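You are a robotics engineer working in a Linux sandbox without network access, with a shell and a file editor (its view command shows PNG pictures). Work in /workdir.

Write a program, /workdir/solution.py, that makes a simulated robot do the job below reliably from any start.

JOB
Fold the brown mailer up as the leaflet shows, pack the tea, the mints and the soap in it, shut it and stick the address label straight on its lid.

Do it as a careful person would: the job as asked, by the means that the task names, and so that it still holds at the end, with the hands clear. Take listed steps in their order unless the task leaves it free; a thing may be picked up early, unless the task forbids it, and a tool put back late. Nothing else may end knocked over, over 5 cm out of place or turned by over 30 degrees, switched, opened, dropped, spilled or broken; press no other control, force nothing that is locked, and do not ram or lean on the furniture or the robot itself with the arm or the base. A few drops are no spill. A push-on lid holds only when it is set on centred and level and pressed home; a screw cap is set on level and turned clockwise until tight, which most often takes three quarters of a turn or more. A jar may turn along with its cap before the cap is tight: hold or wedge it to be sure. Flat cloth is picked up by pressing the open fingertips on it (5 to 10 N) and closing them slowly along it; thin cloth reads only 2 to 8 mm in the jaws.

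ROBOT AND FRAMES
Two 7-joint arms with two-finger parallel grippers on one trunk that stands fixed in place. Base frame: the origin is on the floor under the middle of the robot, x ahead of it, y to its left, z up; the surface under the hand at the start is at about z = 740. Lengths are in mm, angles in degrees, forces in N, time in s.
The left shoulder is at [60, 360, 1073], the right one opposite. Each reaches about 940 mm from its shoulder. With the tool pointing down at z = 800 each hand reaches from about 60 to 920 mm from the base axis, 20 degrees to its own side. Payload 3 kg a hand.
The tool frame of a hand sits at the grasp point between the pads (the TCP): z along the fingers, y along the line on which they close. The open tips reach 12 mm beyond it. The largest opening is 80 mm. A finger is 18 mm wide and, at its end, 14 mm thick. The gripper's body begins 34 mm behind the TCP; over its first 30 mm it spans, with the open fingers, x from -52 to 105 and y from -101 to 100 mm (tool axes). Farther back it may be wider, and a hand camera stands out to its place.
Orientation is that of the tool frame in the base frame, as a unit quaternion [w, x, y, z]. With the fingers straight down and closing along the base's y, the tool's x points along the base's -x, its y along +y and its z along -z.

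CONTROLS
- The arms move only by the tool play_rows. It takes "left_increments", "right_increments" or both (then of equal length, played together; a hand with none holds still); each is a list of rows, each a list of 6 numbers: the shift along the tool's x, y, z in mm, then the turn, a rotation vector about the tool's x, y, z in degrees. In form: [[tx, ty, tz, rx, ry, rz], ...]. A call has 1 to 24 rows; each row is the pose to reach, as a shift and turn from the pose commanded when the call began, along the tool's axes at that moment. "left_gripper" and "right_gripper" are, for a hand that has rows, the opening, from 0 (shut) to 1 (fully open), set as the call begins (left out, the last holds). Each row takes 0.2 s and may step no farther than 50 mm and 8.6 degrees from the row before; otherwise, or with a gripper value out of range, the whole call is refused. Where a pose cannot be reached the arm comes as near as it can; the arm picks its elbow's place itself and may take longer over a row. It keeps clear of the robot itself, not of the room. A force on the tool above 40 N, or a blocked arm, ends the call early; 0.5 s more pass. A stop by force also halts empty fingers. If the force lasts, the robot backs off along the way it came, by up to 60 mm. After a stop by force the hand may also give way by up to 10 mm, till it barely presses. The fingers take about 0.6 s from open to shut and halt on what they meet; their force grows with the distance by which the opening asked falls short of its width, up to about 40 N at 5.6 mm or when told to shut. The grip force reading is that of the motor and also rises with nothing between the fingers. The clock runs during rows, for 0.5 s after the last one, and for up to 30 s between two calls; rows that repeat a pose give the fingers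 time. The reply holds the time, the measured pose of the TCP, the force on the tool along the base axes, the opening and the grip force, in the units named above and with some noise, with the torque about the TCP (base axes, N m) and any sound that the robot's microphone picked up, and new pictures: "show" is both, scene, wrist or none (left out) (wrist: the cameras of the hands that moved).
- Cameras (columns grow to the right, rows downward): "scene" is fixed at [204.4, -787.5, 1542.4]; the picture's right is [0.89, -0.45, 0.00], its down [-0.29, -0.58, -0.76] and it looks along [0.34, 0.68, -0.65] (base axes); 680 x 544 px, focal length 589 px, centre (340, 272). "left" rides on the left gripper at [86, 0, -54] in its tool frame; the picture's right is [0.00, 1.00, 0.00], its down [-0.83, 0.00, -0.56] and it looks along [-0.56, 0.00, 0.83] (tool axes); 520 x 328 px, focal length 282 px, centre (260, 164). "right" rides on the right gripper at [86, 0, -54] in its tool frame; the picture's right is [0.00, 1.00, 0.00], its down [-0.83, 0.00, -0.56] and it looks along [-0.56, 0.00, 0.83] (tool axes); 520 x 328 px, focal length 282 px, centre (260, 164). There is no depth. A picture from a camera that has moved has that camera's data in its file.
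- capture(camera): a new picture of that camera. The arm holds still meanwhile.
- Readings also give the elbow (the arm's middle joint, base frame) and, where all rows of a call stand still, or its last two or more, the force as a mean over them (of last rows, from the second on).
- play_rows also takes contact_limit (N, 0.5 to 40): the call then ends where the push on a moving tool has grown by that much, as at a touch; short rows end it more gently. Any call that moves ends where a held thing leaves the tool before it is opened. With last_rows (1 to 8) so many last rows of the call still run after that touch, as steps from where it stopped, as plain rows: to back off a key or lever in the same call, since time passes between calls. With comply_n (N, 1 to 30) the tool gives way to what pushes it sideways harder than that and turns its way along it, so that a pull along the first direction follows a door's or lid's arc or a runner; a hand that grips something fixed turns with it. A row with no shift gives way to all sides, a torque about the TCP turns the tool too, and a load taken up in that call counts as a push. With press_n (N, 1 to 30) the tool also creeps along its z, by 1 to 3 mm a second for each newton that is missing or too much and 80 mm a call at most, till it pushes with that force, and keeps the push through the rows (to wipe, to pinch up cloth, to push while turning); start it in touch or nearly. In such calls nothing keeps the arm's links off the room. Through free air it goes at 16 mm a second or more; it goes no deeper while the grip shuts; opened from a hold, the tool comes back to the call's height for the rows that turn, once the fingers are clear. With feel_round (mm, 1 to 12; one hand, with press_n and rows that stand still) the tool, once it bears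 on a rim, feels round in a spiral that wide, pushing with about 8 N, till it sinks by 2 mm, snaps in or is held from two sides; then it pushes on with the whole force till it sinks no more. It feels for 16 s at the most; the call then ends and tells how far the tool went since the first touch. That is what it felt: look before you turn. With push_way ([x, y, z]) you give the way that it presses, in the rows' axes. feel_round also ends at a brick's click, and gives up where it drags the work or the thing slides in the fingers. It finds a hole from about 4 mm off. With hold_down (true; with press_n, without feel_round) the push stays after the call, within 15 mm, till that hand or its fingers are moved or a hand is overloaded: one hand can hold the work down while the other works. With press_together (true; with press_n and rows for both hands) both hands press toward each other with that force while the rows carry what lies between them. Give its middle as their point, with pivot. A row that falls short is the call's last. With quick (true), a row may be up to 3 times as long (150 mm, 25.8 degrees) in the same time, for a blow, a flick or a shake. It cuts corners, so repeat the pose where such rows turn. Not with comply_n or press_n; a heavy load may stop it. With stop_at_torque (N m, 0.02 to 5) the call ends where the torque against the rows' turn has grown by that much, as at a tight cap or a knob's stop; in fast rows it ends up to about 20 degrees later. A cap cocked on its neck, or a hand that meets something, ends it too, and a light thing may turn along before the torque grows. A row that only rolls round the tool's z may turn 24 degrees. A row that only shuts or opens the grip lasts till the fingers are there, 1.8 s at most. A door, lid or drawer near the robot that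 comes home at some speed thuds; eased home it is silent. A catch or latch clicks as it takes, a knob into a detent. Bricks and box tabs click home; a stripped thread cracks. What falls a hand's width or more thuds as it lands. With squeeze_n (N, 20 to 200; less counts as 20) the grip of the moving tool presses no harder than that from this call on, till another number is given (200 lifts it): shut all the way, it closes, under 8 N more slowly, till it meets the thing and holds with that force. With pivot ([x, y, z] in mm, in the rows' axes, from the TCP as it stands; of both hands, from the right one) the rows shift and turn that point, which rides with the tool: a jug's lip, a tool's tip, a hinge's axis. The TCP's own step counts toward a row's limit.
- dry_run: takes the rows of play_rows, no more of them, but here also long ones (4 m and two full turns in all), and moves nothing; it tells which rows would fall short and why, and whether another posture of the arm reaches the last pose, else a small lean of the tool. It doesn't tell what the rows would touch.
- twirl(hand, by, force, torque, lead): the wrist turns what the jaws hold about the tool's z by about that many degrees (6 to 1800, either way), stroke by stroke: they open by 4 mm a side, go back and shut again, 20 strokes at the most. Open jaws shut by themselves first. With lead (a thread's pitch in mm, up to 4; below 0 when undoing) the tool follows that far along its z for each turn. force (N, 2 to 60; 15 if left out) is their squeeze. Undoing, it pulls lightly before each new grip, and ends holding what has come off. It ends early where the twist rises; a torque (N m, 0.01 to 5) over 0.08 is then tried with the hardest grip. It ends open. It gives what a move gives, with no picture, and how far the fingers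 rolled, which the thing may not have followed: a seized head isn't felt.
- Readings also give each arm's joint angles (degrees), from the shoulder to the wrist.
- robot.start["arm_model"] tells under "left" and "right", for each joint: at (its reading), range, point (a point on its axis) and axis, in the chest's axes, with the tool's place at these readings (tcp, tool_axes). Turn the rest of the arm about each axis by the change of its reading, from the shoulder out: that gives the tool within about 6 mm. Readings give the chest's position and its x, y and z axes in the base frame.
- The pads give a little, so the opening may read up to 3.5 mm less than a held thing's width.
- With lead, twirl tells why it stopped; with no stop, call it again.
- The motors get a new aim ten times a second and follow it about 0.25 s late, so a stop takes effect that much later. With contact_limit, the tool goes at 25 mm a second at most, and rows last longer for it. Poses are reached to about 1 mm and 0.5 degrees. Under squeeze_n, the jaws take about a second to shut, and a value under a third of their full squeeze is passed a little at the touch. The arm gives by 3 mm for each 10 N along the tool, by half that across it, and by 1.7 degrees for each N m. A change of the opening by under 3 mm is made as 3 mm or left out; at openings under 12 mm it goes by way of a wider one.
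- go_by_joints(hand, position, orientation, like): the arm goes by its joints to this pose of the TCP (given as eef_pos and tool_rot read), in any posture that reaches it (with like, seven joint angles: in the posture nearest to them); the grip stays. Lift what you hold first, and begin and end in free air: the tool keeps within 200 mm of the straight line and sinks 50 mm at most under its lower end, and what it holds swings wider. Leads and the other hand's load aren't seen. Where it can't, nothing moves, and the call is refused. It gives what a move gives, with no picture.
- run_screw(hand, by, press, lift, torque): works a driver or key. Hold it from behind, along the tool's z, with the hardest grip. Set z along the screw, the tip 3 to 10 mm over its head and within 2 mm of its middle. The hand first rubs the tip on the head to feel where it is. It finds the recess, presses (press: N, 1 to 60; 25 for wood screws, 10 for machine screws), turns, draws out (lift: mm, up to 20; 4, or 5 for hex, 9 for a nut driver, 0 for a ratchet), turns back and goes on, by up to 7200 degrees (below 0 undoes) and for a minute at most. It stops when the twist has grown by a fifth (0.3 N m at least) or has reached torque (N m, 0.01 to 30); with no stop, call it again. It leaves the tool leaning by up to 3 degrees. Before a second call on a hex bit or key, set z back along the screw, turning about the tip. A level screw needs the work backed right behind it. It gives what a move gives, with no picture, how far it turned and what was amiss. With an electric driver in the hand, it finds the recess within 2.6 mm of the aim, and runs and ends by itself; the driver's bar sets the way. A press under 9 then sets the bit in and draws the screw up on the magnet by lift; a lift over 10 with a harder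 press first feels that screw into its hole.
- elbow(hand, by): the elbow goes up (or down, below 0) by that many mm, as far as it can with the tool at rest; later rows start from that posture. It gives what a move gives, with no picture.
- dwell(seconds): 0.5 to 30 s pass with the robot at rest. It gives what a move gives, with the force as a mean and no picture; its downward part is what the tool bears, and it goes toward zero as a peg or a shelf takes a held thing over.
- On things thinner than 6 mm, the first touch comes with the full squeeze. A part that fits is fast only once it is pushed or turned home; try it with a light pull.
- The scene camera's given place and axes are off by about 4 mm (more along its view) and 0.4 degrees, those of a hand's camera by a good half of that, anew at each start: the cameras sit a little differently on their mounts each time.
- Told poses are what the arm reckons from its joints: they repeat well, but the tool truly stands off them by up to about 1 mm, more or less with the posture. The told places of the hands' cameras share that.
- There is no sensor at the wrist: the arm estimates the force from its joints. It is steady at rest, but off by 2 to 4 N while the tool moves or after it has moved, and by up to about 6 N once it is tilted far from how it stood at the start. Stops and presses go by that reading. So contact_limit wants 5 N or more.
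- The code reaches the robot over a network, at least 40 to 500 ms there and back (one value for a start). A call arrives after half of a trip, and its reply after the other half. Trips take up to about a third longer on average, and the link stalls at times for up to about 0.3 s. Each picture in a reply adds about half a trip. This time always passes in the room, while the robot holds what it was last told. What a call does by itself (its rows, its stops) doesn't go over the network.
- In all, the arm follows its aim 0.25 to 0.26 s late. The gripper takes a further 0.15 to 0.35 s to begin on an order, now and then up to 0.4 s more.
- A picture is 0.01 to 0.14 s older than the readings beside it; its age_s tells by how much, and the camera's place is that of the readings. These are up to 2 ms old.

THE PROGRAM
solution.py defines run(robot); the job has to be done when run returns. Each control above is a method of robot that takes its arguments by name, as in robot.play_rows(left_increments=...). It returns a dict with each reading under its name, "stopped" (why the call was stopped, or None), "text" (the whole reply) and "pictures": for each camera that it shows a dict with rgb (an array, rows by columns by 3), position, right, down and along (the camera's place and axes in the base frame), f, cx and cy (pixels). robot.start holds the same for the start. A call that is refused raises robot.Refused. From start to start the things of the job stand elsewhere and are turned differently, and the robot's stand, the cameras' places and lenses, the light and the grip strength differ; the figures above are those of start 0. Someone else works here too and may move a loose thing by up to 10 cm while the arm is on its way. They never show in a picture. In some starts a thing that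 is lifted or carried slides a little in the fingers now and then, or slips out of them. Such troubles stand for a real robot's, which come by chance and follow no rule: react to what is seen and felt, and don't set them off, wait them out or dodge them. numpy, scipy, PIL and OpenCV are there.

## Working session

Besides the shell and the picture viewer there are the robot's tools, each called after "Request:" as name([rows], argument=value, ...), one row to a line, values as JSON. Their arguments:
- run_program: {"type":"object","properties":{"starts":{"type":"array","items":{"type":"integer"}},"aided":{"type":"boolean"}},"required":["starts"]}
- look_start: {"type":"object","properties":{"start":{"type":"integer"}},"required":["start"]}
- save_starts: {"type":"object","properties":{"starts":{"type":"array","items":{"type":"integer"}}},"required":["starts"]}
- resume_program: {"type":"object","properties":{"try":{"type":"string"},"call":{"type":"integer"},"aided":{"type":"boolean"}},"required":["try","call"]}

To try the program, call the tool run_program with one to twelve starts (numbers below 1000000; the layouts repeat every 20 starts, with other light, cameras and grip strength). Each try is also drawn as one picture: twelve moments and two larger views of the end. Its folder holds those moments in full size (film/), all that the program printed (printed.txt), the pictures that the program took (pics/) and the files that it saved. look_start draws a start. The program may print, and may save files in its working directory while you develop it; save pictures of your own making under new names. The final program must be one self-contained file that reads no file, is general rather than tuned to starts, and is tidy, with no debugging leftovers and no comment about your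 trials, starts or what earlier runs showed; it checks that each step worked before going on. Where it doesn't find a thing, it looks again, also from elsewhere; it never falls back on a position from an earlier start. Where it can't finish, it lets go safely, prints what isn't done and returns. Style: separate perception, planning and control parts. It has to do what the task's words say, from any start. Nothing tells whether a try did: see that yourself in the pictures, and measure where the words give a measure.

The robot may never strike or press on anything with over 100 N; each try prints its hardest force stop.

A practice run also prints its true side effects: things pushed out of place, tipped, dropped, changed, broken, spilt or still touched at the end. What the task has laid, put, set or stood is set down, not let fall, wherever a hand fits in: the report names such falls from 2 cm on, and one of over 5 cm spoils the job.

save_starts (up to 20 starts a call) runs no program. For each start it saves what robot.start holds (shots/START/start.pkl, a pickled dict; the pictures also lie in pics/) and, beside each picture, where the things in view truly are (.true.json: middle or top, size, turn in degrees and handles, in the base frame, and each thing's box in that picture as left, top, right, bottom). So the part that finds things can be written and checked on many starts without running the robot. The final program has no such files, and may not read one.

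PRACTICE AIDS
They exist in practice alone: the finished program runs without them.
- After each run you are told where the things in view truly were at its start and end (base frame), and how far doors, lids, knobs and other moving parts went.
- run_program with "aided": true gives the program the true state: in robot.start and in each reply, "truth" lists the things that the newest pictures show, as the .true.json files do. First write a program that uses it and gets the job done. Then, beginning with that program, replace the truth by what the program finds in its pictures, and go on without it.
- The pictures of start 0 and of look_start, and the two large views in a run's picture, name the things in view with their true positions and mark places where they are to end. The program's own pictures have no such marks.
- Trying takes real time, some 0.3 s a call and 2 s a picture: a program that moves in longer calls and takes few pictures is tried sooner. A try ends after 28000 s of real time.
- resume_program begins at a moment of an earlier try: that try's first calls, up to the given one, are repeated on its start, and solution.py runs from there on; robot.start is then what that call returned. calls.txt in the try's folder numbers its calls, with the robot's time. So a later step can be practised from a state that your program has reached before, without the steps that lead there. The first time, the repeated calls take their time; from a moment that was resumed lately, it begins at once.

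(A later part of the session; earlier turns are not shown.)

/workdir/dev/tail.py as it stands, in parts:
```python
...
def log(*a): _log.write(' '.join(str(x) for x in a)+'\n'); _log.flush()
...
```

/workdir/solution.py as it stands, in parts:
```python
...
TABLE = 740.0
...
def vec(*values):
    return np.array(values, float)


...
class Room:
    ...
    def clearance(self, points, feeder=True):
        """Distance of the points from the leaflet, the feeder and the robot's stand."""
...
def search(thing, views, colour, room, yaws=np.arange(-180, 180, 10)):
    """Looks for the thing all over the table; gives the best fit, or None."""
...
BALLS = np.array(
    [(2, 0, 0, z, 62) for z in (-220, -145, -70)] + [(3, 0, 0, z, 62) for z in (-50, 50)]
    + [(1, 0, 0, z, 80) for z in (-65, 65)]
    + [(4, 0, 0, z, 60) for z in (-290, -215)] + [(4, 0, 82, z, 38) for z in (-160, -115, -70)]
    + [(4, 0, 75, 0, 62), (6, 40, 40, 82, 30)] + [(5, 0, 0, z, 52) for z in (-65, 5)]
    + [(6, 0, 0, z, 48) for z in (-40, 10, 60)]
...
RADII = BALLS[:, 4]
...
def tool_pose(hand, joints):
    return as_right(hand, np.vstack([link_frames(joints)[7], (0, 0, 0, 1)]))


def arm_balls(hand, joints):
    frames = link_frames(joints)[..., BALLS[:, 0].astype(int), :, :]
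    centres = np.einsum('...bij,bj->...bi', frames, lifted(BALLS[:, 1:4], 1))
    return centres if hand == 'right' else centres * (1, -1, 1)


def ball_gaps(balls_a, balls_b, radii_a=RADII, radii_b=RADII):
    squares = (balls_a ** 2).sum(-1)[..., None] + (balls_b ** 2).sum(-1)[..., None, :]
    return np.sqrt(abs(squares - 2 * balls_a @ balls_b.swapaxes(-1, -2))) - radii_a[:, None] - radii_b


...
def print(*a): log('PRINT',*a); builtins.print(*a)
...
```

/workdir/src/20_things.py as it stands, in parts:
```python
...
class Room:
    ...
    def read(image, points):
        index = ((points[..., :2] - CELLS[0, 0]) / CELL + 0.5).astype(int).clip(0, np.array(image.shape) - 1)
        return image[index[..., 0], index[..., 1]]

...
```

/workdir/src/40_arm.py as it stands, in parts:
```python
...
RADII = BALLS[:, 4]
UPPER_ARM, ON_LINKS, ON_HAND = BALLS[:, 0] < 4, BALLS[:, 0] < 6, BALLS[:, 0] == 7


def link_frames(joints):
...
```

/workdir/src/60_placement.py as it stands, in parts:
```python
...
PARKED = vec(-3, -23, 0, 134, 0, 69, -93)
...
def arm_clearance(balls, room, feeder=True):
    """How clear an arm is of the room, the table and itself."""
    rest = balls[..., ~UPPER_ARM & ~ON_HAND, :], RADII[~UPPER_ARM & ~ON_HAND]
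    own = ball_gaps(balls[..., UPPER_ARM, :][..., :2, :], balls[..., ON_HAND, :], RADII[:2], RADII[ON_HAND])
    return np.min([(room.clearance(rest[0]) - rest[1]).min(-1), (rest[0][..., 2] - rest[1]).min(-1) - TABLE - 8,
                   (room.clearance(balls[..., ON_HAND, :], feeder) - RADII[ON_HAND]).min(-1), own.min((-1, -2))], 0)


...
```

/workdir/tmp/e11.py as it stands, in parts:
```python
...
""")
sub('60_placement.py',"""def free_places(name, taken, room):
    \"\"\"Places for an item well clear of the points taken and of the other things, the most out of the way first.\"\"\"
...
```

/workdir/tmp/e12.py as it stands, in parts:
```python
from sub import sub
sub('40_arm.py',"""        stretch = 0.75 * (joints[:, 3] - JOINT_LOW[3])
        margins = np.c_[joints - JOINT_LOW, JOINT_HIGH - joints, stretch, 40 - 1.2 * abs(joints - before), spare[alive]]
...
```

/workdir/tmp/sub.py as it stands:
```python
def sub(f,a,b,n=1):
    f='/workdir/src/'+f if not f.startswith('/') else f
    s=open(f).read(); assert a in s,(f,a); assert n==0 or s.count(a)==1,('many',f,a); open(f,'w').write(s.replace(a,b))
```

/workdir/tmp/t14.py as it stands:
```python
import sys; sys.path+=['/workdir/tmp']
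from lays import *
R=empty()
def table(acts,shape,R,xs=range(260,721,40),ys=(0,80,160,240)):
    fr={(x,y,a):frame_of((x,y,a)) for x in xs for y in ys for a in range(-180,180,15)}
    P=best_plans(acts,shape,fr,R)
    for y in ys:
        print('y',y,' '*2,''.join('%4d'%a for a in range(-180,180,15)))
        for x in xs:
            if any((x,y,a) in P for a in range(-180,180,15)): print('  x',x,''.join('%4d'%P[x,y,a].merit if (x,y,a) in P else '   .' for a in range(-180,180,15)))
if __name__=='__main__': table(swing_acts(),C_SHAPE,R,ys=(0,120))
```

```bash
cd /workdir && cat dev/fake2.py | head -90; cat dev/fakex.py; cat tmp/fkall.sh; cat tmp/why.py
```

```text
"""Offline dry run of the job with perfect beliefs: finds planning failures and code errors."""
import sys,time,os; sys.path+=['/workdir','/workdir/tmp']; os.chdir('/workdir/tmp')
import solution as S
from solution import *
from lays import world
import pickle
class Fake:
    class Refused(Exception): pass
    def __init__(s,start):
        st=pickle.load(open(f'/workdir/shots/{start}/start.pkl','rb')); s.j={h:np.array(st[h+'_joint angles']) for h in HANDS}; s.w=dict.fromkeys(HANDS,80); s.start=s.reply(); s.hold=3; s.rows=0
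    def reply(s,text=''):
        r={'stopped':None,'text':text,'time':0,'pictures':{}}
        for h in HANDS:
            F=tool_pose(h,s.j[h]); x,y,z,w=Rotation.from_matrix(F[:3,:3]).as_quat()
            r.update({h+'_eef_pos':F[:3,3].round(2).tolist(),h+'_tool_rot':[w,x,y,z],h+'_wrist_force':[0,0,0],h+'_grip_width':s.w[h],h+'_grip_force':0,h+'_joint angles':s.j[h].round(2).tolist()})
        return r
    def go_by_joints(s,hand,position,orientation,like): s.j[hand]=np.array(like); return s.reply()
    def play_rows(s,**a):
        h='left' if 'left_increments' in a else 'right'; F0=tool_pose(h,s.j[h]); text=''
        if h+'_gripper' in a:
            s.w[h]=a[h+'_gripper']*80
            if s.w[h]==0:
                names=[f.f_code.co_name for f in (sys._getframe(i) for i in range(1,9))]; s.w[h]=45 if 'pick' in names else 9 if 'set_upright' in names else 3
                pass
        if 'click_tabs' in [sys._getframe(i).f_code.co_name for i in range(1,9)]: text='heard: click, click'
        for row in a[h+'_increments']:
            j=followed(s.j[h][None],as_right(h,F0@pose(row[:3],rot_vec(row[3:])))[None])[0]
            if ((j<JOINT_LOW)|(j>JOINT_HIGH)).any(): text='out of reach %s'%j.round(); break
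            s.j[h]=j; s.rows+=1
            g=(ball_gaps(arm_balls('left',s.j['left']),arm_balls('right',s.j['right']))+15*np.outer(ON_HAND,ON_HAND)).min()
            if g<0: S.log('   GAP %.0f'%g,[sys._getframe(i).f_code.co_name+str(sys._getframe(i).f_lineno) for i in range(4,7)])
        return s.reply(text)
def trial(start):
    R,M=world(start); f=Fake(start)
    def survey(b): b.room,b.mailer=R,M
    Bench.survey=survey; Bench.views=lambda b,*h:[]; Bench.confirm=lambda b,h:None
    S.read_mailer=lambda shapes,*a:shapes[0]; S.refound=lambda t,*a:t; S.save_state=0; S.best_angle=lambda *a:23; S.lies_inside=lambda *a:sys._getframe(1).f_code.co_name=='pack_item'
    S.fit_edges=lambda m,*a:Fit(m,99,1,0.5); S.label_shows=lambda l,v:'feeder' not in l.parts
    if os.path.exists('/workdir/dev/fakex.py'): exec(open('/workdir/dev/fakex.py').read(),dict(globals(),f=f))
    S._log=sys.stdout; S.save_state=lambda *a:None; S.compare=lambda *a:None; S.builtins=type('B',(),{'print':lambda *a:None})
    S.run(f)
trial(int(sys.argv[1]))
_w=S.way_between
def wb(*a):
    x=_w(*a)
    if x is None:
        import pickle; pickle.dump((a[:4],a[5:]),open('/workdir/tmp/wb_%s.pkl'%sys.argv[1],'ab')); S.log('   NOWAY',a[0],a[1].round(),a[2].round(),a[3].round(),a[6])
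    return x
S.way_between=wb
#!/bin/bash
# runs the offline dry run on all layouts with a frozen copy of solution.py
cd /workdir; mkdir -p tmp/fk/lib; cp solution.py tmp/fk/lib/solution.py
echo ${@:-$(seq 0 19)} | tr ' ' '\n' | PYTHONPATH=/workdir/tmp/fk/lib:$PYTHONPATH OMP_NUM_THREADS=1 xargs -P2 -I{} sh -c 'nice python dev/fake2.py {} > tmp/fk/{}.txt 2>&1'
from t14 import *
def why(leg,hand,place,R,n=3):
    for after in leg.afters:
        path=as_right(hand,frame_of(place)@leg.before@leg.path@after); idx,j=postures_at(path[:1],6); T=[j]
        for k in range(len(path)): T.append(followed(T[-1],np.repeat(path[k:k+1],len(j),0)))
        T=np.stack(T[1:],1); d=np.abs(np.diff(T,axis=1,prepend=T[:,:1]))
        M=np.concatenate([T-JOINT_LOW,JOINT_HIGH-T,40-1.2*d],2); c=arm_clearance(arm_balls(hand,T),R)/2
        M=np.concatenate([M,c[...,None]],2); m=M.min((1,2)); names=[f'q{i}{w}' for w in('lo','hi','jump') for i in range(1,8)]+['clear']
        print(place,hand,len(path))
        for i in np.argsort(-m)[:n]:
            mm=M[i].min(0); o=np.argsort(mm)[:3]
            print('   ',T[i,0].round(),T[i,-3].round(),[(names[a],int(mm[a]),int(M[i,:,a].argmin())) for a in o])
if __name__=='__main__':
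    np.set_printoptions(suppress=True,linewidth=200)
    R,M=world(2); a=swing_acts()[1]
    for p in((240,0,-60),(240,-80,-60),(220,80,-70),(260,-80,-55),(300,-80,-50)): why(a.legs[1],'right',p,R,2)
    for p in((260,80,-65),(300,0,-65),(300,-80,-45),(260,0,-55)): why(a.legs[3],'right',p,R,2)
```

```bash
cd /workdir && ./dv && cat > tmp/t20.py <<'E'
import sys,re,glob; sys.path+=['/workdir']
from solution import *
Q=[]
for f in glob.glob('/workdir/runs/*/moves.txt'):
    for l in open(f):
        m=re.search(r'q=\[([^]]*)\]',l)
        if m: Q.append((l.split()[1]=='go_b',*map(float,m.group(1).split(','))))
Q=np.array(Q); print(len(Q))
def own(j):
    b=arm_balls('right',j); A=(BALLS[:,0]<3); B=(BALLS[:,0]>=4); B[7:9]=False
    g=ball_gaps(b[A],b[B],RADII[A],RADII[B]); i,k=np.unravel_index(g.argmin(),g.shape); return round(g.min()),BALLS[A][i].astype(int).tolist(),BALLS[B][k].astype(int).tolist()
for go in(1,0):
    q=np.unique(Q[Q[:,0]==go,1:],axis=0); g=[own(j) for j in q]
    print('go',go)
    for i in np.argsort([x[0] for x in g])[:8]: print(q[i],g[i])
    print('max q4',q[np.argsort(-q[:,3])[:6]])
print('refused')
for j in([-99,70,89,163,-74,64,-57],[-64,85,100,169,-102,90,92],[-60,80,96,164,-95,94,83],[-59,76,97,163,-97,84,104],[-58,66,93,162,-90,90,94],[-57.5,61.5,91.5,161.5,-87,93,90]): print(j,own(vec(*j)),tool_pose('right',vec(*j))[:3,3])
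E
cd tmp && python t20.py
```

```text
3959
go 1
[-57.  57.  90. 161. -84.  96.  85.] (4, [1, 0, 0, 65, 80], [4, 0, 82, -70, 38])
[-56.  70.  92. 160. -86.  92.  74.] (9, [1, 0, 0, 65, 80], [4, 0, 82, -115, 38])
[-57.  70.  92. 160. -86.  92.  74.] (9, [1, 0, 0, 65, 80], [4, 0, 82, -115, 38])
[-56.  76.  92. 160. -88.  98.  74.] (9, [1, 0, 0, 65, 80], [4, 0, 82, -115, 38])
[-60.  46.  90. 161. -72.  85.  81.] (10, [1, 0, 0, 65, 80], [4, 0, 82, -70, 38])
[-61.  49.  90. 161. -73.  87.  81.] (10, [1, 0, 0, 65, 80], [4, 0, 82, -70, 38])
[-94.  66.  88. 161. -71.  64. -58.] (11, [1, 0, 0, 65, 80], [4, 0, 82, -70, 38])
[ -48.   38.   73.  163. -114.   24.    3.] (14, [1, 0, 0, 65, 80], [4, 0, 82, -70, 38])
max q4 [[ -42.  -51.   76.  170.   77.   64. -145.]
 [ -59.  -54.   81.  164.   74.   69. -169.]
 [ -84.  -46.   78.  164.   70.   62. -163.]
 [ -69.   54.  114.  163.  -56.   62.   94.]
 [ -48.   38.   73.  163. -114.   24.    3.]
 [ -68.   53.  114.  163.  -56.   62.   94.]]
go 0
[-57.  57.  90. 161. -84.  96.  85.] (4, [1, 0, 0, 65, 80], [4, 0, 82, -70, 38])
[ -22.  -29.   61.  166. -138.    8.    2.] (4, [1, 0, 0, 65, 80], [6, 0, 0, -40, 48])
[-56.  70.  92. 160. -86.  92.  74.] (9, [1, 0, 0, 65, 80], [4, 0, 82, -115, 38])
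[-56.  76.  92. 160. -88.  98.  74.] (9, [1, 0, 0, 65, 80], [4, 0, 82, -115, 38])
[-61.  49.  90. 161. -73.  87.  81.] (10, [1, 0, 0, 65, 80], [4, 0, 82, -70, 38])
[-60.  46.  90. 161. -72.  85.  81.] (10, [1, 0, 0, 65, 80], [4, 0, 82, -70, 38])
[-94.  66.  88. 161. -71.  64. -58.] (11, [1, 0, 0, 65, 80], [4, 0, 82, -70, 38])
[-80.  26.  95. 164. -57.  31.  76.] (11, [1, 0, 0, 65, 80], [4, 0, 82, -70, 38])
max q4 [[ -41.  -49.   75.  170.   75.   62. -146.]
 [ -22.  -29.   61.  166. -138.    8.    2.]
 [ -59.  -44.   99.  166.   92.   54. -155.]
 [  52.   -5.  -24.  166. -134.   32.  -20.]
 [ -82.   21.   98.  165.  -50.   28.   73.]
 [ -83.  -44.   78.  164.   68.   60. -161.]]
refused
[-99, 70, 89, 163, -74, 64, -57] (-2, [1, 0, 0, 65, 80], [4, 0, 82, -70, 38]) [ 360.2 -266.7  866.3]
[-64, 85, 100, 169, -102, 90, 92] (-37, [1, 0, 0, 65, 80], [4, 0, 82, -70, 38]) [ 305.2 -118.   914.8]
[-60, 80, 96, 164, -95, 94, 83] (-12, [1, 0, 0, 65, 80], [4, 0, 82, -70, 38]) [ 310.8 -142.1  880.4]
[-59, 76, 97, 163, -97, 84, 104] (-6, [1, 0, 0, 65, 80], [4, 0, 82, -70, 38]) [ 316.8 -108.2  893.7]
[-58, 66, 93, 162, -90, 90, 94] (-2, [1, 0, 0, 65, 80], [4, 0, 82, -70, 38]) [ 318.1 -174.4  855.1]
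[-57.5, 61.5, 91.5, 161.5, -87, 93, 90] (1, [1, 0, 0, 65, 80], [4, 0, 82, -70, 38]) [ 320.2 -206.5  847.4]
```

```bash
cd /workdir && p(){ awk -v a=$2 -v b=$3 '$1>=a && $1<=b' runs/072_start$1/moves.txt | sed -E 's/, /,/g; s/play //; s/rows=/n/' | cut -c1-210; echo; }; grep -n "stopped\|==\|square\|plan" runs/072_start22/log.txt | tail -9 | cut -c1-220; p 22 293 304; grep  "stopped\|==\|square\|plan" runs/072_start30/log.txt | tail -9 | cut -c1-200;  p 30 294 305
```

```text
16:== raise_walls #137 t=310 real=366
29:  plan 1 lrlr [ 319.6  200.7 -110.2] merit 10
30:  #221 square [ 339.5  194.1 -109.7] back err [-9.8  2.7 -1.4] yaw 0.3 fw=85/85.7 bw=78/88.8
32:== raise_walls #276 t=597 real=709
35:  plan -1 lrlr [599.3 122.   90. ] merit 13
36:   #304 play_rows left hand out of reach, approached as far as the arm can: row 6 (row 6: the arm would meet the other arm; short by 10.0 mm and 0.0 degrees) / stopped 
37:PRINT raise the walls: stopped in row 6 (right hand): the force on the tool passed its limit at 40 N (the readings are from after the stop) (hand on the other arm); the commanded pose is now the measured one
40:== raise_walls #315 t=700 real=841
41:  plan -1 lrlr [580.9 119.8  91.3] merit 10
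293 go_b l n0 p=[491.7,151.8,867.5] F=[0.1,-2.0,-1.2] w=36.1 g=0.2 oF=[-0.4,0.5,-0.4] q=[-24,13,50,146,-128,32,-37] | 
294 l n3 p=[491.0,151.8,783.4] F=[-0.9,-2.7,-2.2] w=56.2 g=0.0 oF=[-0.1,1.4,-0.5] q=[-20,32,44,144,-139,46,-34] | 
296 l n2 p=[491.3,151.8,764.4] F=[-0.5,-2.2,-1.6] w=56.2 g=0.0 oF=[-0.6,1.5,-0.5] q=[-19,35,42,143,-141,48,-34] | 
297 l n5 p=[491.1,151.7,758.1] F=[-0.3,-1.5,0.6] w=56.2 g=0.1 oF=[-0.6,1.5,-0.6] q=[-18,36,42,142,-142,49,-33] | 
298 l n6 p=[491.8,151.6,757.4] F=[-0.6,-2.0,22.5] w=56.2 g=0.0 oF=[-0.6,1.5,-0.6] q=[-18,36,42,142,-142,50,-33] | row=0.5
299 go_b r n0 p=[556.3,22.2,979.0] F=[1.2,0.7,-2.1] w=49.6 g=0.1 oF=[-0.1,-3.1,21.0] q=[28,13,11,122,-46,29,-104] | 
300 r n8 p=[557.3,22.0,828.5] F=[1.7,1.1,-0.6] w=49.6 g=0.0 oF=[-0.2,-3.0,22.1] q=[34,31,1,117,-70,18,-80] | 
301 r n4 p=[556.2,21.9,827.9] F=[-0.4,1.3,-1.3] w=1.9 g=37.7 oF=[-0.1,-3.0,21.1] q=[35,31,1,118,-70,18,-80] | fw=51.0
302 r n24 p=[529.2,22.2,829.8] F=[3.2,-0.2,0.9] w=1.9 g=38.1 oF=[0.0,-3.4,20.9] q=[49,29,-8,121,-105,28,-39] | mailer@564,122,797,90 bw=64.6 fw=50.5
303 r n9 p=[513.5,21.2,830.6] F=[10.4,-2.2,10.3] w=1.9 g=37.5 oF=[-6.1,-2.3,23.3] q=[53,28,-7,125,-114,38,-26] | mailer@555,122,801,90 bw=73.8 lfe=88.8 fw=46.8
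304 l n12 p=[465.3,153.8,772.8] F=[-0.2,-1.9,-2.6] w=56.2 g=0.0 oF=[3.0,1.6,-0.9] q=[-17,32,44,148,-140,53,-30] | mailer@543,122,803,90 rlw=0.7 l=2.2 bw=62.2 lfe=90.1 fw=52.8

  plan 1 lrlr [ 339.7  138.3 -110.3] merit 8
  #211 square [ 343.2  135.2 -110.1] back err [-4.9 -0.2 -0.2] yaw -0.1 fw=81/83.8 bw=85/89.3
== raise_walls #270 t=582 real=702
  plan 1 rlrl [599.5 -41.3  99.8] merit 14
   #303 play_rows stopped in row 6 (left hand): the force on the tool passed its limit at 40 N (the readings are from after the stop); the commanded pose is now the mea
PRINT raise the walls: stopped in row 6 (left hand): the force on the tool passed its limit at 40 N (the readings are from after the stop); the commanded pose is now the measured one
== raise_walls #309 t=682 real=848
  plan 1 rlrl [595.1 -45.4  99.9] merit 11
  #330 square [582.3 -48.1  99.9] back err [ 3.5  3.  -0.8] yaw 0.9 fw=77/92.2 bw=81/91.5 row=2/5.9 rwt=16/33.6 riw=20/0.3
294 l n24 p=[514.8,45.8,884.0] F=[2.9,4.6,5.2] w=2.8 g=43.8 oF=[1.6,0.0,21.3] q=[-3,21,38,128,-25,36,-117] | mailer@565,-46,798,100 bw=65.0 fw=48.2
295 l n9 p=[481.1,39.9,877.5] F=[-0.7,4.2,6.8] w=2.8 g=44.0 oF=[1.2,-0.7,21.8] q=[7,15,29,136,-47,26,-93] | mailer@551,-49,802,100 bw=79.1 row=2.7 rfe=90.8
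296 r n12 p=[430.5,-163.0,852.6] F=[-0.3,-1.9,0.6] w=56.4 g=0.0 oF=[-1.1,0.4,3.3] q=[-42,10,68,155,-143,31,-29] | mailer@542,-52,800,100 rfe=90.2 fw=55.9
297 go_b r n0 p=[501.2,-536.5,996.5] F=[2.7,-0.7,2.3] w=56.4 g=0.0 oF=[-1.5,0.8,2.0] q=[-38,-12,25,153,-111,40,-64] | l=1.3 bw=68.6 fw=56.9
298 go_b r n0 p=[497.7,-523.3,1076.4] F=[-0.1,-2.8,1.5] w=56.4 g=0.0 oF=[-1.5,0.0,1.9] q=[-20,-18,12,144,-55,55,-78] | bw=68.0 fw=57.2
299 go_b r n0 p=[488.2,-382.2,1128.6] F=[3.3,-3.2,0.3] w=56.4 g=0.0 oF=[-1.7,0.9,-0.4] q=[-3,-23,0,134,0,69,-93] | mailer@540,-52,801,100 l=1.6 bw=67.3 fw=57.7
300 l n20 p=[474.9,35.8,824.7] F=[-7.9,-3.0,19.3] w=2.8 g=43.5 oF=[1.6,-2.4,1.2] q=[33,26,18,136,-113,64,-22] | mailer@540,-54,803,100 rlw=0.4 l=0.2 bw=83.9 row=5.0 fw=92.2
303 l n7 p=[474.6,35.4,823.3] F=[-1.1,-0.7,4.2] w=2.8 g=43.4 oF=[2.6,-2.9,-0.2] q=[33,27,18,136,-113,64,-21] | l=1.1 bw=86.5 row=3.5 fw=91.8
304 l n3 p=[474.3,35.3,823.5] F=[-1.4,-1.1,2.7] w=14.6 g=0.1 oF=[0.6,-3.5,-0.5] q=[33,27,18,136,-113,64,-21] | mailer@578,-48,786,100 l=0.2 bw=46.0 row=3.2 fw=53.6
305 l n3 p=[419.8,26.4,848.0] F=[-2.8,-1.4,1.9] w=14.6 g=0.0 oF=[1.4,-2.7,-1.3] q=[36,21,22,142,-106,66,-22] | 
```

```bash
cd /workdir && p(){ awk -v a=$2 -v b=$3 '$1>=a && $1<=b' runs/072_start$1/moves.txt | sed -E 's/, /,/g; s/play //; s/rows=/n/; s/ q=\[[^]]*\]//' | cut -c1-190; echo; }; sed -n 16,34p runs/072_start22/log.txt | cut -c1-170; p 22 205 242; ls runs/072_start22/pics | awk -F_ '$1>200 && $1<280' | tr '\n' ' '
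```

```text
== raise_walls #137 t=310 real=366
   refound #141 tea [475.1 350.5 133.7] [476.0, 350.0, 750.0] 134.0
  picked #144 tea left [475.1 350.5 133.7] [475.0, 350.0, 860.0] 134.0 44.7
  #154 look [ 441.7    0.4 -150.2] base err [ 0.7 -0.6 -0.5] yaw -0.2 
   refound #158 mints [363.6 424.8 165.6] [364.0, 424.0, 749.0] -14.0
  picked #161 mints left [363.6 424.8 165.6] [364.0, 425.0, 859.0] -14.0 41.5
   #162 REFUSED go_by_joints it found no way there; nothing moved
  #173 look [ 441.7    0.4 -150.3] base err [ 0.7 -0.6 -0.5] yaw -0.3 
   refound #177 soap [320.1 246.1  66.8] [320.0, 245.0, 750.0] -113.0
  picked #180 soap left [320.1 246.1  66.8] [319.0, 245.0, 861.0] -113.0 47.7
  #189 look [ 441.7    0.5 -150.2] base err [ 0.7 -0.5 -0.5] yaw -0.2 
  slide #189 left merit 23 [ 441.7    0.5 -150.2] -> [ 320.  200. -110.]
  #203 look [ 319.6  200.7 -110.2] base err [ 0.6 -0.3 -0.5] yaw -0.2 
  plan 1 lrlr [ 319.6  200.7 -110.2] merit 10
  #221 square [ 339.5  194.1 -109.7] back err [-9.8  2.7 -1.4] yaw 0.3 fw=85/85.7 bw=78/88.8
  #276 look [ 378.2  185.1 -109.4] back err [ 0.9 -0.5 -0.2] yaw -0.4 fw=92/51.4 bw=47/46.9 row=0/? rwt=15/? riw=20/?
== raise_walls #276 t=597 real=709
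  slide #276 right merit 20 [ 378.2  185.1 -109.4] -> [600. 120.  90.]
  #291 look [599.3 122.   90. ] back err [-0.6 -0.  -0.2] yaw -0.0 fw=92/51.3 rwt=15/32.9 riw=20/-0.3
205 l n3 p=[431.7,192.1,782.7] F=[-0.4,0.0,2.3] w=56.2 g=0.0 oF=[1.5,1.3,-0.4] | 
207 l n2 p=[431.4,192.4,763.4] F=[0.3,0.0,2.8] w=56.2 g=0.1 oF=[1.4,1.1,-0.2] | 
208 l n5 p=[431.8,192.3,757.7] F=[0.2,-0.4,7.7] w=56.2 g=0.0 oF=[1.6,1.2,-0.3] | bw=-0.0
209 l n6 p=[433.9,190.9,757.5] F=[-0.5,-0.4,22.3] w=56.2 g=0.1 oF=[1.5,1.2,-0.3] | 
210 go_b r n0 p=[312.0,-3.0,989.7] F=[1.1,0.8,-0.5] w=79.6 g=0.1 oF=[-0.7,0.0,22.8] | 
211 go_b r n0 p=[187.7,142.9,940.7] F=[0.9,-0.7,-1.2] w=79.6 g=0.0 oF=[-0.3,-0.7,21.2] | 
212 r n8 p=[189.2,142.0,790.7] F=[-1.0,1.2,0.3] w=49.6 g=0.2 oF=[-0.8,-0.7,21.5] | 
213 r n4 p=[188.9,141.7,790.8] F=[-0.4,2.3,0.2] w=2.9 g=38.0 oF=[-1.0,-0.6,21.1] | rfe=89.9
214 r n24 p=[319.8,93.1,914.5] F=[-7.2,-1.4,1.2] w=2.9 g=38.1 oF=[-0.3,-0.7,21.2] | mailer@355,186,799,-110 l=0.9 bw=67.1 rfe=90.2 fw=-9.9
215 r n9 p=[368.8,75.6,907.5] F=[-4.9,-3.2,7.3] w=2.9 g=38.1 oF=[-0.9,-0.7,21.2] | mailer@369,182,802,-110 low=0.4 bw=81.5 fw=-0.1
216 l n12 p=[527.2,221.3,852.3] F=[-1.2,-0.8,2.4] w=56.2 g=0.0 oF=[-0.3,-0.7,0.3] | mailer@375,181,801,-108 rfe=87.4 fw=7.0
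217 go_b l n0 p=[487.5,382.6,1129.1] F=[1.8,-1.5,0.5] w=56.2 g=0.0 oF=[0.5,0.0,1.2] | bw=72.5 fw=7.4
218 r n20 p=[386.3,71.1,823.8] F=[0.9,3.4,13.0] w=2.9 g=37.8 oF=[1.8,-0.7,1.1] | mailer@385,179,803,-110 rlw=0.3 l=0.3 bw=78.6 row=2.4 rfe=89.5 fw=84.9
221 r n8 p=[399.0,67.2,816.0] F=[0.4,3.8,13.9] w=2.9 g=37.5 oF=[1.7,-0.9,1.0] | mailer@395,175,803,-110 bw=88.8 fw=85.7
222 go_b l n0 p=[404.3,192.5,972.5] F=[-0.1,0.4,2.6] w=56.2 g=0.0 oF=[-0.5,3.1,11.5] | bw=89.4 row=1.5 rfe=89.9 fw=86.2
223 l n3 p=[424.4,184.9,907.3] F=[-1.4,-2.1,1.7] w=36.1 g=0.0 oF=[-0.6,3.3,11.7] | 
224 l n2 p=[423.9,184.9,888.7] F=[-0.8,0.0,1.9] w=36.1 g=0.0 oF=[-0.4,3.4,11.1] | 
225 l n5 p=[424.0,184.7,882.2] F=[-1.0,-0.2,4.8] w=36.3 g=0.0 oF=[-0.1,4.1,9.6] | bw=89.7 fw=86.6
226 r n4 p=[400.0,67.1,814.9] F=[-1.2,1.8,0.2] w=23.8 g=0.0 oF=[-1.2,-0.3,5.7] | mailer@397,175,803,-110 fw=86.3
227 l n6 p=[426.6,184.2,881.4] F=[-2.4,-2.5,25.0] w=36.1 g=0.1 oF=[-1.5,1.4,0.6] | bw=90.9
228 r n7 p=[431.2,-19.9,921.1] F=[-0.9,-0.1,1.4] w=23.8 g=0.1 oF=[-2.7,-0.8,24.8] | 
229 go_b r n0 p=[266.3,-45.4,938.4] F=[-0.6,0.5,0.5] w=23.8 g=0.0 oF=[-2.3,-0.8,23.2] | 
230 r n3 p=[289.6,-51.3,848.4] F=[0.6,0.8,0.7] w=44.9 g=0.1 oF=[-2.3,-2.2,24.3] | fw=86.0
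231 r n24 p=[467.9,-1.6,806.5] F=[-0.3,-0.6,1.3] w=44.9 g=0.2 oF=[-2.2,-0.5,23.6] | mailer@399,174,803,-109 bw=90.6 row=12.4 riw=-0.3 rwt=33.5 fw=86.3
232 r n16 p=[416.3,78.3,807.0] F=[0.9,-0.1,0.7] w=44.9 g=0.0 oF=[-2.4,-0.4,23.9] | 
233 r n2 p=[415.0,74.2,806.7] F=[0.9,1.0,0.5] w=44.9 g=0.1 oF=[-2.5,0.0,24.4] | 
234 r n4 p=[414.8,74.8,806.6] F=[0.3,1.0,0.5] w=32.9 g=0.1 oF=[-2.3,-0.2,23.8] | 
235 r n2 p=[412.7,69.3,807.3] F=[0.7,1.4,1.1] w=32.9 g=0.1 oF=[-2.2,-0.4,23.9] | 
236 r n4 p=[412.4,69.2,807.4] F=[0.6,1.7,1.2] w=22.8 g=0.1 oF=[-2.3,-0.2,23.8] | 
237 r n2 p=[411.1,66.6,807.3] F=[2.1,1.4,1.4] w=18.8 g=0.1 oF=[-2.2,-0.5,23.0] | 
238 r n4 p=[410.8,66.4,807.2] F=[0.8,0.0,1.0] w=3.6 g=38.2 oF=[-2.1,-0.3,23.8] | rbe=92.0 row=0.2 rwt=33.0 rfe=92.2
239 r n3 p=[410.3,63.4,807.1] F=[-1.4,3.6,0.9] w=2.9 g=37.9 oF=[-1.4,-0.6,23.4] | rbe=89.4 rfe=89.5
240 r n3 p=[410.5,62.6,807.0] F=[1.7,0.6,0.8] w=3.6 g=38.2 oF=[-1.9,-0.1,23.6] | rbe=88.0 rfe=88.2
241 r n2 p=[410.4,63.6,807.0] F=[2.1,-0.9,0.6] w=4.5 g=38.4 oF=[-3.7,0.5,24.2] | rbe=88.5 bw=90.2 rfe=88.7 fw=86.9
242 r n2 p=[410.3,63.8,806.9] F=[2.4,-1.7,0.7] w=5.1 g=38.0 oF=[-4.5,0.4,24.2] | bw=89.9 fw=87.3

209_left.json 209_left.png 210_right.json 210_right.png 215_left.json 215_left.png 227_left.json 227_left.png 228_right.json 228_right.png 232_right.json 232_right.png 242_left.json 242_left.png 243_right.json 243_right.png 246_right.json 246_right.png 261_left.json 261_left.png 262_right.json 262_right.png 
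```

```bash
cd /workdir && cat > tmp/t21.py <<'E'
import re,glob,sys
for d in sorted(glob.glob('/workdir/runs/0[67]*')):
    try: L=open(d+'/log.txt').read(); M=[l for l in open(d+'/moves.txt')]
    except: continue
    for m in re.finditer(r'#(\d+) square (.*)',L):
        n=int(m.group(1)); st={}; out=[]
        for l in M:
            k=int(l.split()[0])
            st.update(dict(re.findall(r'(\w+)=(-?[\d.]+)',l.split('|')[-1])))
            if n-4<=k<=n+11 and l.split()[1]=='play': out.append('%s:%s/%s'%(l.split()[2]+l.split()[3][5:],st.get('bw'),st.get('fw')))
            if k==n+11: fin={a:st.get(a) for a in('row','rwt','low','lwt')}
        print(d[-11:],m.group(2)[:100]); print('     ',' '.join(out),fin)
E
python tmp/t21.py; p(){ awk -v a=$2 -v b=$3 '$1>=a && $1<=b' runs/072_start$1/moves.txt | sed -E 's/, /,/g; s/play //; s/rows=/n/; s/ q=\[[^]]*\]//' | cut -c1-190; echo; }; grep -v refound runs/072_start27/log.txt | sed -n 4,40p | cut -c1-170
```

```text
/064_start9 [366.4  -1.9 -89.5] back err [-2.  -0.4 -0.2] yaw 0.5 fw=84/86.3 bw=85/87.7
      l20:None/None l3:None/None r4:None/None r5:None/None l4:None/None r6:None/None l6:None/None l3:None/None l24:None/None l17:None/None {'row': None, 'rwt': None, 'low': None, 'lwt': None}
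/065_start9 [362.3  -2.5 -90.2] back err [-1.3  0.3 -0.1] yaw -0.2 fw=84/85.9 bw=86/87.7 rfe=101/88.8
      l20:None/None l3:None/None r4:None/None r5:None/None l4:None/None r6:None/None l6:None/None l3:None/None l24:None/None l17:None/None {'row': None, 'rwt': None, 'low': None, 'lwt': None}
/066_start0 [ 556.4 -117.8   89.3] back err [ 5.7  0.8 -0.5] yaw 0.3 fw=86/84.6 bw=83/88.0
      l20:None/None l5:None/None r3:None/None r2:None/None r5:None/None l4:None/None r6:None/None l7:None/None l3:None/None l24:None/None l17:None/None {'row': None, 'rwt': None, 'low': None, 'lwt': None}
/066_start1 [422.1 -18.7 -80. ] back err [ 1.1  1.5 -0.1] yaw -0.0 fw=83/85.3 bw=88/87.4
      l20:None/None l3:None/None r3:None/None r2:None/None r5:None/None l4:None/None r6:None/None l6:None/None l3:None/None l24:None/None {'row': None, 'rwt': None, 'low': None, 'lwt': None}
/066_start3 [480.6 -46.7   9.2] back err [ -2.3   6.6 -17.4] yaw -0.8 fw=85/88.7 bw=96/91.8 l=0/7.6
      r20:None/None r8:None/None l3:None/None l2:None/None l5:None/None r4:None/None l6:None/None r6:None/None r3:None/None r3:None/None r4:None/None {'row': None, 'rwt': None, 'low': None, 'lwt': None}
/066_start7 [585.6 -69.1  19.1] back err [-1.6  6.3 -4.1] yaw -0.9 fw=73/88.5 bw=93/91.4 lbe=76/89.2
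      r20:None/None r10:None/None l3:None/None l2:None/None l5:None/None r4:None/None l6:None/None r7:None/None r3:None/None r24:None/None {'row': None, 'rwt': None, 'low': None, 'lwt': None}
072_start22 [ 339.5  194.1 -109.7] back err [-9.8  2.7 -1.4] yaw 0.3 fw=85/85.7 bw=78/88.8
      r20:78.6/84.9 r8:88.8/85.7 l3:89.4/86.2 l2:89.4/86.2 l5:89.7/86.6 r4:89.7/86.3 l6:90.9/86.3 r7:90.9/86.3 r3:90.9/86.0 r24:90.6/86.3 r16:90.6/86.3 {'row': '12.4', 'rwt': '33.5', 'low': '0.4', 'lwt': None}
072_start27 [557.1 -78.9  10.1] back err [-0.5  1.2 -0. ] yaw 0.1 fw=86/81.6 bw=89/87.5
      r20:88.4/80.4 r2:87.5/81.6 l3:87.8/82.0 l2:87.8/82.3 l5:87.8/84.3 r4:87.2/88.0 l6:85.7/92.2 r7:85.7/92.2 r3:85.7/92.2 {'row': '0.3', 'rwt': None, 'low': '0.8', 'lwt': None}
072_start28 [ 385.1  181.6 -110.3] back err [ 1.7  0.1 -0. ] yaw -0.3 fw=79/87.5 bw=88/87.3
      r20:87.6/79.2 r6:87.3/87.5 l3:87.3/87.8 l2:87.3/87.8 l5:87.6/88.2 r4:87.6/88.2 l6:88.3/89.5 r6:88.3/90.3 r3:88.3/91.1 r24:88.3/91.1 r17:88.3/91.1 {'row': '89.1', 'rwt': '98.4', 'low': '0.7', 'lwt': None}
072_start30 [ 343.2  135.2 -110.1] back err [-4.9 -0.2 -0.2] yaw -0.1 fw=81/83.8 bw=85/89.3
      r20:86.5/78.6 r5:89.3/83.8 l3:89.8/84.5 l2:90.1/84.5 l5:90.1/84.5 r4:90.1/85.0 l6:90.7/86.2 r6:90.7/86.2 r3:90.7/86.2 {'row': '1.2', 'rwt': None, 'low': '0.6', 'lwt': None}
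072_start30 [582.3 -48.1  99.9] back err [ 3.5  3.  -0.8] yaw 0.9 fw=77/92.2 bw=81/91.5 row=2/5.9 rwt=16/33.6 ri
      l20:80.9/92.2 l8:91.5/92.2 r3:92.2/92.2 r2:92.2/92.2 r5:92.2/92.2 l4:92.2/84.0 r6:90.3/88.5 l6:90.3/88.5 l3:90.3/88.2 l24:90.3/88.2 {'row': '1.6', 'rwt': '34.2', 'low': '1.2', 'lwt': None}
072_start37 [360.6  -2.4 -89.6] back err [ 0.9  1.1 -0. ] yaw 0.4 fw=80/87.3 bw=88/88.0
      l20:88.2/80.5 l5:88.2/87.3 r3:88.2/87.7 r2:88.2/87.7 r5:88.2/88.0 l4:88.2/88.0 r6:89.0/88.3 l7:89.0/88.3 l3:89.0/88.6 l24:89.0/88.6 {'row': '0.3', 'rwt': None, 'low': '86.2', 'lwt': '5.4'}
072_start39 [362.7  -2.1 -89.1] back err [ 4.5 -0.2 -0. ] yaw -0.1 fw=78/87.5 bw=89/87.9
      r20:89.3/78.5 r6:87.9/87.5 l3:88.2/87.8 l2:88.2/87.8 l5:88.2/87.8 r4:88.2/87.8 l6:89.4/88.2 r7:89.1/88.7 r3:89.1/90.3 r24:89.1/90.6 {'row': '86.8', 'rwt': '5.3', 'low': '0.4', 'lwt': None}
  #41 look [ 577.2 -139.7   -2.6] base err [0.2 0.3 0.5] yaw 0.4 rfe=92/90.7
== fold_ear #41 t=87 real=101
  plan ('ear', -1, 1) rl [ 577.2 -139.7   -2.6] merit 25
   #55 play_rows stopped in row 7 (right hand): the force on the tool passed its limit at 40 N (the readings are from after the stop); the commanded pose is now the me
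PRINT fold 3 of the ears: stopped in row 7 (right hand): the force on the tool passed its limit at 40 N (the readings are from after the stop); the commanded pose is now 
  #67 look [ 578.6 -140.2   -2.9] base err [-0.4  0.8 -0.5] yaw 0.1 lbe=-1/?
== fold_ear #67 t=134 real=150
  plan ('ear', -1, -1) lr [ 578.6 -140.2   -2.9] merit 18
  #97 look [ 580.4 -140.7   -2.7] base err [-0.6  0.3 -0.5] yaw 0.3 lfe=92/89.9
== fold_ear #97 t=199 real=234
  plan ('ear', -1, 1) rl [ 580.4 -140.7   -2.7] merit 25
  #122 look [ 581.7 -140.6   -2.8] base err [ 0.7  0.4 -0.5] yaw 0.2 lbe=92/?
== fold_ear #122 t=250 real=294
  picked #129 mints left [442.1 244.9 149.8] [442.0, 245.0, 858.0] -30.0 41.5
   #134 play_rows stopped in row 5 (left hand): the force on the tool changed by as much as was asked; the commanded pose now lies on the row's line, as far along as th
  #140 look [ 581.6 -140.7   -2.8] base err [ 0.6  0.3 -0.5] yaw 0.2 
  slide #140 left merit 22 [ 581.6 -140.7   -2.8] -> [560. -80.  10.]
  #153 look [558.9 -79.6  10. ] base err [-0.1  0.4 -0.5] yaw 0.0 
  plan ('ear', 1, 1) rl [558.9 -79.6  10. ] merit 19
  #174 look [558.6 -79.4  10.2] base err [-0.4  0.6 -0.5] yaw 0.2 rbe=92/?
== raise_walls #174 t=361 real=407
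  plan -1 lrlr [558.6 -79.4  10.2] merit 14
  #192 square [557.1 -78.9  10.1] back err [-0.5  1.2 -0. ] yaw 0.1 fw=86/81.6 bw=89/87.5
  #250 look [574.7 -60.9  25.6] back err [ 0.6  0.1 -1.3] yaw -0.4 fw=58/54.1 bw=46/? low=53/50.7 lwt=57/49.4 liw=3/14.0
== raise_walls #250 t=499 real=595
  plan -1 lrlr [574.7 -60.9  25.6] merit 12
   #268 play_rows stopped in row 19 (right hand): the force on the tool passed its limit at 48 N (the readings are from after the stop); the commanded pose is now the m
PRINT raise the walls: stopped in row 19 (right hand): the force on the tool passed its limit at 48 N (the readings are from after the stop); the commanded pose is now th
  #275 look [511.4 -29.5  -0. ] back err [0.4 1.  0.3] yaw -0.0 fw=53/51.4 bw=48/?
== raise_walls #275 t=554 real=674
  slide #275 left merit 25 [511.4 -29.5  -0. ] -> [600. -40.  30.]
  #286 look FAILED
  #302 look FAILED
PRINT raise the walls: the mailer is not to be made out
  #304 look FAILED
  #320 look FAILED
PRINT not done: raise the walls
```

```bash
cd /workdir && p(){ awk -v a=$2 -v b=$3 '$1>=a && $1<=b' runs/072_start$1/moves.txt | sed -E 's/, /,/g; s/play //; s/rows=/n/; s/ q=\[[^]]*\]//; s/ oF=\[[^]]*\]//' | cut -c1-190; echo; }; p 27 186 216; p 27 243 249; python - <<'E'
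from PIL import Image
im=Image.open('/workdir/runs/072_start27/film.png'); print(im.size)
E
ls runs/072_start27/film runs/072_start27/pics | tr '\n' ' ' | cut -c1-900
```

```text
186 r n9 p=[443.3,-8.2,907.3] F=[0.3,-4.1,3.4] w=2.9 g=23.5 | mailer@549,-28,802,10 fw=4.3 lfe=89.6 row=0.3 bw=81.0
187 l n12 p=[614.7,120.8,851.4] F=[1.1,-1.0,2.6] w=55.9 g=0.0 | 
188 go_b l n0 p=[488.3,382.7,1128.4] F=[0.7,0.2,2.0] w=55.9 g=0.1 | fw=4.9
189 r n20 p=[439.9,9.1,821.5] F=[-0.4,0.6,7.8] w=2.9 g=23.9 | mailer@547,-20,803,10 fw=80.4 lfe=90.0 low=0.8 bw=88.4
192 r n2 p=[440.6,7.3,821.2] F=[-1.1,1.8,6.0] w=2.9 g=24.2 | fw=81.6 bw=87.5
193 go_b l n0 p=[638.8,281.5,1058.1] F=[-0.6,-0.3,1.1] w=55.9 g=0.0 | bw=87.8
194 go_b l n0 p=[565.1,5.8,971.8] F=[0.6,2.6,1.3] w=55.9 g=0.2 | fw=82.0
195 l n3 p=[562.4,5.8,907.0] F=[0.7,-1.5,1.6] w=35.9 g=0.0 | 
196 l n2 p=[562.7,5.8,888.0] F=[2.3,-2.0,1.8] w=35.9 g=0.2 | fw=82.3
197 l n5 p=[562.8,6.0,885.5] F=[-1.2,0.2,10.4] w=36.6 g=1.5 | fw=84.3
198 r n4 p=[440.6,6.2,818.7] F=[-2.4,1.2,-2.2] w=23.9 g=0.0 | fw=88.0 bw=87.2
199 l n6 p=[563.5,2.5,880.9] F=[-3.6,-1.4,24.5] w=35.9 g=0.4 | mailer@548,-22,803,10 fw=92.2 bw=85.7
200 r n7 p=[360.4,52.0,928.8] F=[0.6,1.4,-3.3] w=23.9 g=0.0 | 
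201 go_b r n0 p=[278.0,-0.2,972.9] F=[1.0,0.5,-2.1] w=23.9 g=0.1 | 
202 go_b r n0 p=[307.0,-89.0,938.0] F=[0.0,0.9,-0.9] w=23.9 g=0.0 | 
203 r n3 p=[306.0,-87.7,848.8] F=[1.1,0.4,0.0] w=44.9 g=0.2 | 
204 r n24 p=[384.7,80.5,807.1] F=[-2.0,3.6,-1.5] w=44.8 g=0.0 | low=85.8 lwt=5.3 liw=4.8
205 r n17 p=[454.7,17.7,807.5] F=[-1.5,6.0,-2.6] w=44.9 g=0.0 | mailer@552,-34,803,20 fw=91.5 l=0.1 low=89.6 lwt=71.4 liw=26.0 bw=90.5
206 r n2 p=[451.3,16.4,807.1] F=[-1.4,4.2,-2.8] w=44.9 g=0.0 | liw=26.9
207 r n4 p=[451.5,16.3,807.3] F=[-1.1,4.2,-3.0] w=32.9 g=0.1 | 
208 r n2 p=[446.5,15.0,807.3] F=[2.7,2.6,-4.5] w=33.3 g=0.7 | liw=29.6
209 r n4 p=[445.9,14.7,807.5] F=[2.2,3.9,-2.4] w=23.6 g=0.7 | 
210 r n2 p=[443.2,14.6,807.1] F=[1.8,5.3,-1.0] w=19.1 g=0.9 | lwt=71.8
211 r n4 p=[443.4,14.0,807.2] F=[0.3,6.6,-2.7] w=0.0 g=18.1 | low=84.8 lwt=75.1 liw=27.7
212 r n3 p=[439.1,14.1,807.1] F=[0.9,4.4,-1.3] w=0.0 g=18.2 | lwt=74.5 liw=24.6
213 r n2 p=[439.9,13.8,807.2] F=[-0.5,5.9,-3.5] w=0.0 g=17.8 | lwt=76.7
214 r n2 p=[440.3,13.5,807.5] F=[0.5,4.2,-0.3] w=0.0 g=18.7 | lwt=78.6
215 r n2 p=[440.6,13.6,807.3] F=[1.1,3.8,-0.8] w=0.0 g=18.5 | lwt=79.1
216 r n2 p=[441.1,13.1,807.3] F=[-1.4,4.5,-0.1] w=0.0 g=18.4 | lwt=82.7

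243 r n7 p=[437.5,64.5,900.0] F=[-1.8,1.1,-3.2] w=24.0 g=0.1 | lwt=49.8 liw=14.2 row=-1.1
244 l n2 p=[563.0,6.4,958.9] F=[-1.4,0.3,1.9] w=35.9 g=0.1 | mailer@566,-44,787,26 fw=54.1 low=50.7 rfe=90.4 lwt=49.4 bw=46.8
245 go_b l n0 p=[640.2,296.2,1066.1] F=[0.1,-0.2,-0.1] w=35.9 g=0.1 | 
246 go_b l n0 p=[488.5,383.1,1128.1] F=[0.0,-1.1,1.2] w=35.9 g=0.1 | 
247 go_b r n0 p=[528.4,-155.9,1027.8] F=[-1.4,1.2,-1.9] w=24.0 g=0.0 | row=-0.3
248 go_b r n0 p=[487.8,-381.9,1128.6] F=[0.5,0.2,-3.1] w=24.0 g=0.0 | 

(1280, 1000)
runs/072_start27/film: 00_0s.png 01_25s.png 02_66s.png 03_91s.png 04_116s.png 05_150s.png 06_211s.png 07_261s.png 08_327s.png 09_410s.png 10_567s.png 11_653s.png  runs/072_start27/pics: 000_left.json 000_left.png 000_right.json 000_right.png 000_scene.json 000_scene.png 005_left.json 005_left.png 007_left.json 007_left.png 011_left.json 011_left.png 013_left.json 013_left.png 015_right.json 015_right.png 018_right.json 018_right.png 021_right.json 021_right.png 023_right.json 023_right.png 027_right.json 027_right.png 043_right.json 043_right.png 053_left.json 053_left.png 054_right.json 054_right.png 059_left.json 059_left.png 086_left.json 086_left.png 087_right.json 087_right.png 091_right.json 091_right.png 105_right.json 105_right.png 114_right.json 114_right.png 123_left.json 123_left.png 124_right.json 124_right.png 128_left.json 128_left.png 142_left.json 142_left.png 152_left.js
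```

```bash
cd /workdir
cd tmp && python - <<'E'
from sub import sub
sub('60_placement.py','''    own = ball_gaps(balls[..., UPPER_ARM, :][..., :2, :], balls[..., ON_HAND, :], RADII[:2], RADII[ON_HAND])
    return np.min([(room.clearance(rest[0]) - rest[1]).min(-1), (rest[0][..., 2] - rest[1]).min(-1) - TABLE - 8,
                   (room.clearance(balls[..., ON_HAND, :], feeder) - RADII[ON_HAND]).min(-1), own.min((-1, -2))], 0)''',
'''    own = ball_gaps(balls[..., NEAR_SHOULDER, :], balls[..., NEAR_WRIST, :], RADII[NEAR_SHOULDER], RADII[NEAR_WRIST])
    return np.min([(room.clearance(rest[0]) - rest[1]).min(-1), (rest[0][..., 2] - rest[1]).min(-1) - TABLE - 8,
                   (room.clearance(balls[..., ON_HAND, :], feeder) - RADII[ON_HAND]).min(-1),
                   2 * own.min((-1, -2)) - 8], 0)''')
sub('40_arm.py','''BALLS[:, 0] < 6, BALLS[:, 0] == 7
''','''BALLS[:, 0] < 6, BALLS[:, 0] == 7
NEAR_SHOULDER, NEAR_WRIST = (BALLS[:, 0] < 3) & (BALLS[:, 3] < 100) & (BALLS[:, 3] != -70), ~UPPER_ARM & (BALLS[:, 3] > -200)
''')
E
cd .. && ./dv && cat > tmp/t22.py <<'E'
import sys,re,glob; sys.path+=['/workdir']
from solution import *
Q=[]
for f in glob.glob('/workdir/runs/*/moves.txt'):
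    for l in open(f):
        m=re.search(r'q=\[([^]]*)\]',l)
        if m: Q.append(list(map(float,m.group(1).split(','))))
Q=np.unique(Q,axis=0); b=arm_balls('right',Q)
for i in np.nonzero(BALLS[:,0]<3)[0]:
    g=ball_gaps(b[:,[i]],b[:,NEAR_WRIST],RADII[[i]],RADII[NEAR_WRIST]).min((1,2)); print(BALLS[i],np.sort(g)[[0,5,20,100,500]].round())
print(own:=ball_gaps(*[arm_balls('right',PARKED)[m] for m in(BALLS[:,0]<3,NEAR_WRIST)],RADII[BALLS[:,0]<3],RADII[NEAR_WRIST]).min(1))
E
cd tmp; python t22.py; cat sub.py
```

```text
[   2.    0.    0. -220.   62.] [ 57.  60.  69.  85. 140.]
[   2.    0.    0. -145.   62.] [ 70.  73.  80.  93. 136.]
[  2.   0.   0. -70.  62.] [111. 113. 118. 126. 155.]
[  1.   0.   0. -65.  80.] [ 28.  77. 126. 145. 193.]
[ 1.  0.  0. 65. 80.] [  4.  10.  22.  45. 111.]
[235.6 215.7 213.  264.7 255. ]
def sub(f,a,b,n=1):
    f='/workdir/src/'+f if not f.startswith('/') else f
    s=open(f).read(); assert a in s,(f,a); assert n==0 or s.count(a)==1,('many',f,a); open(f,'w').write(s.replace(a,b))
```

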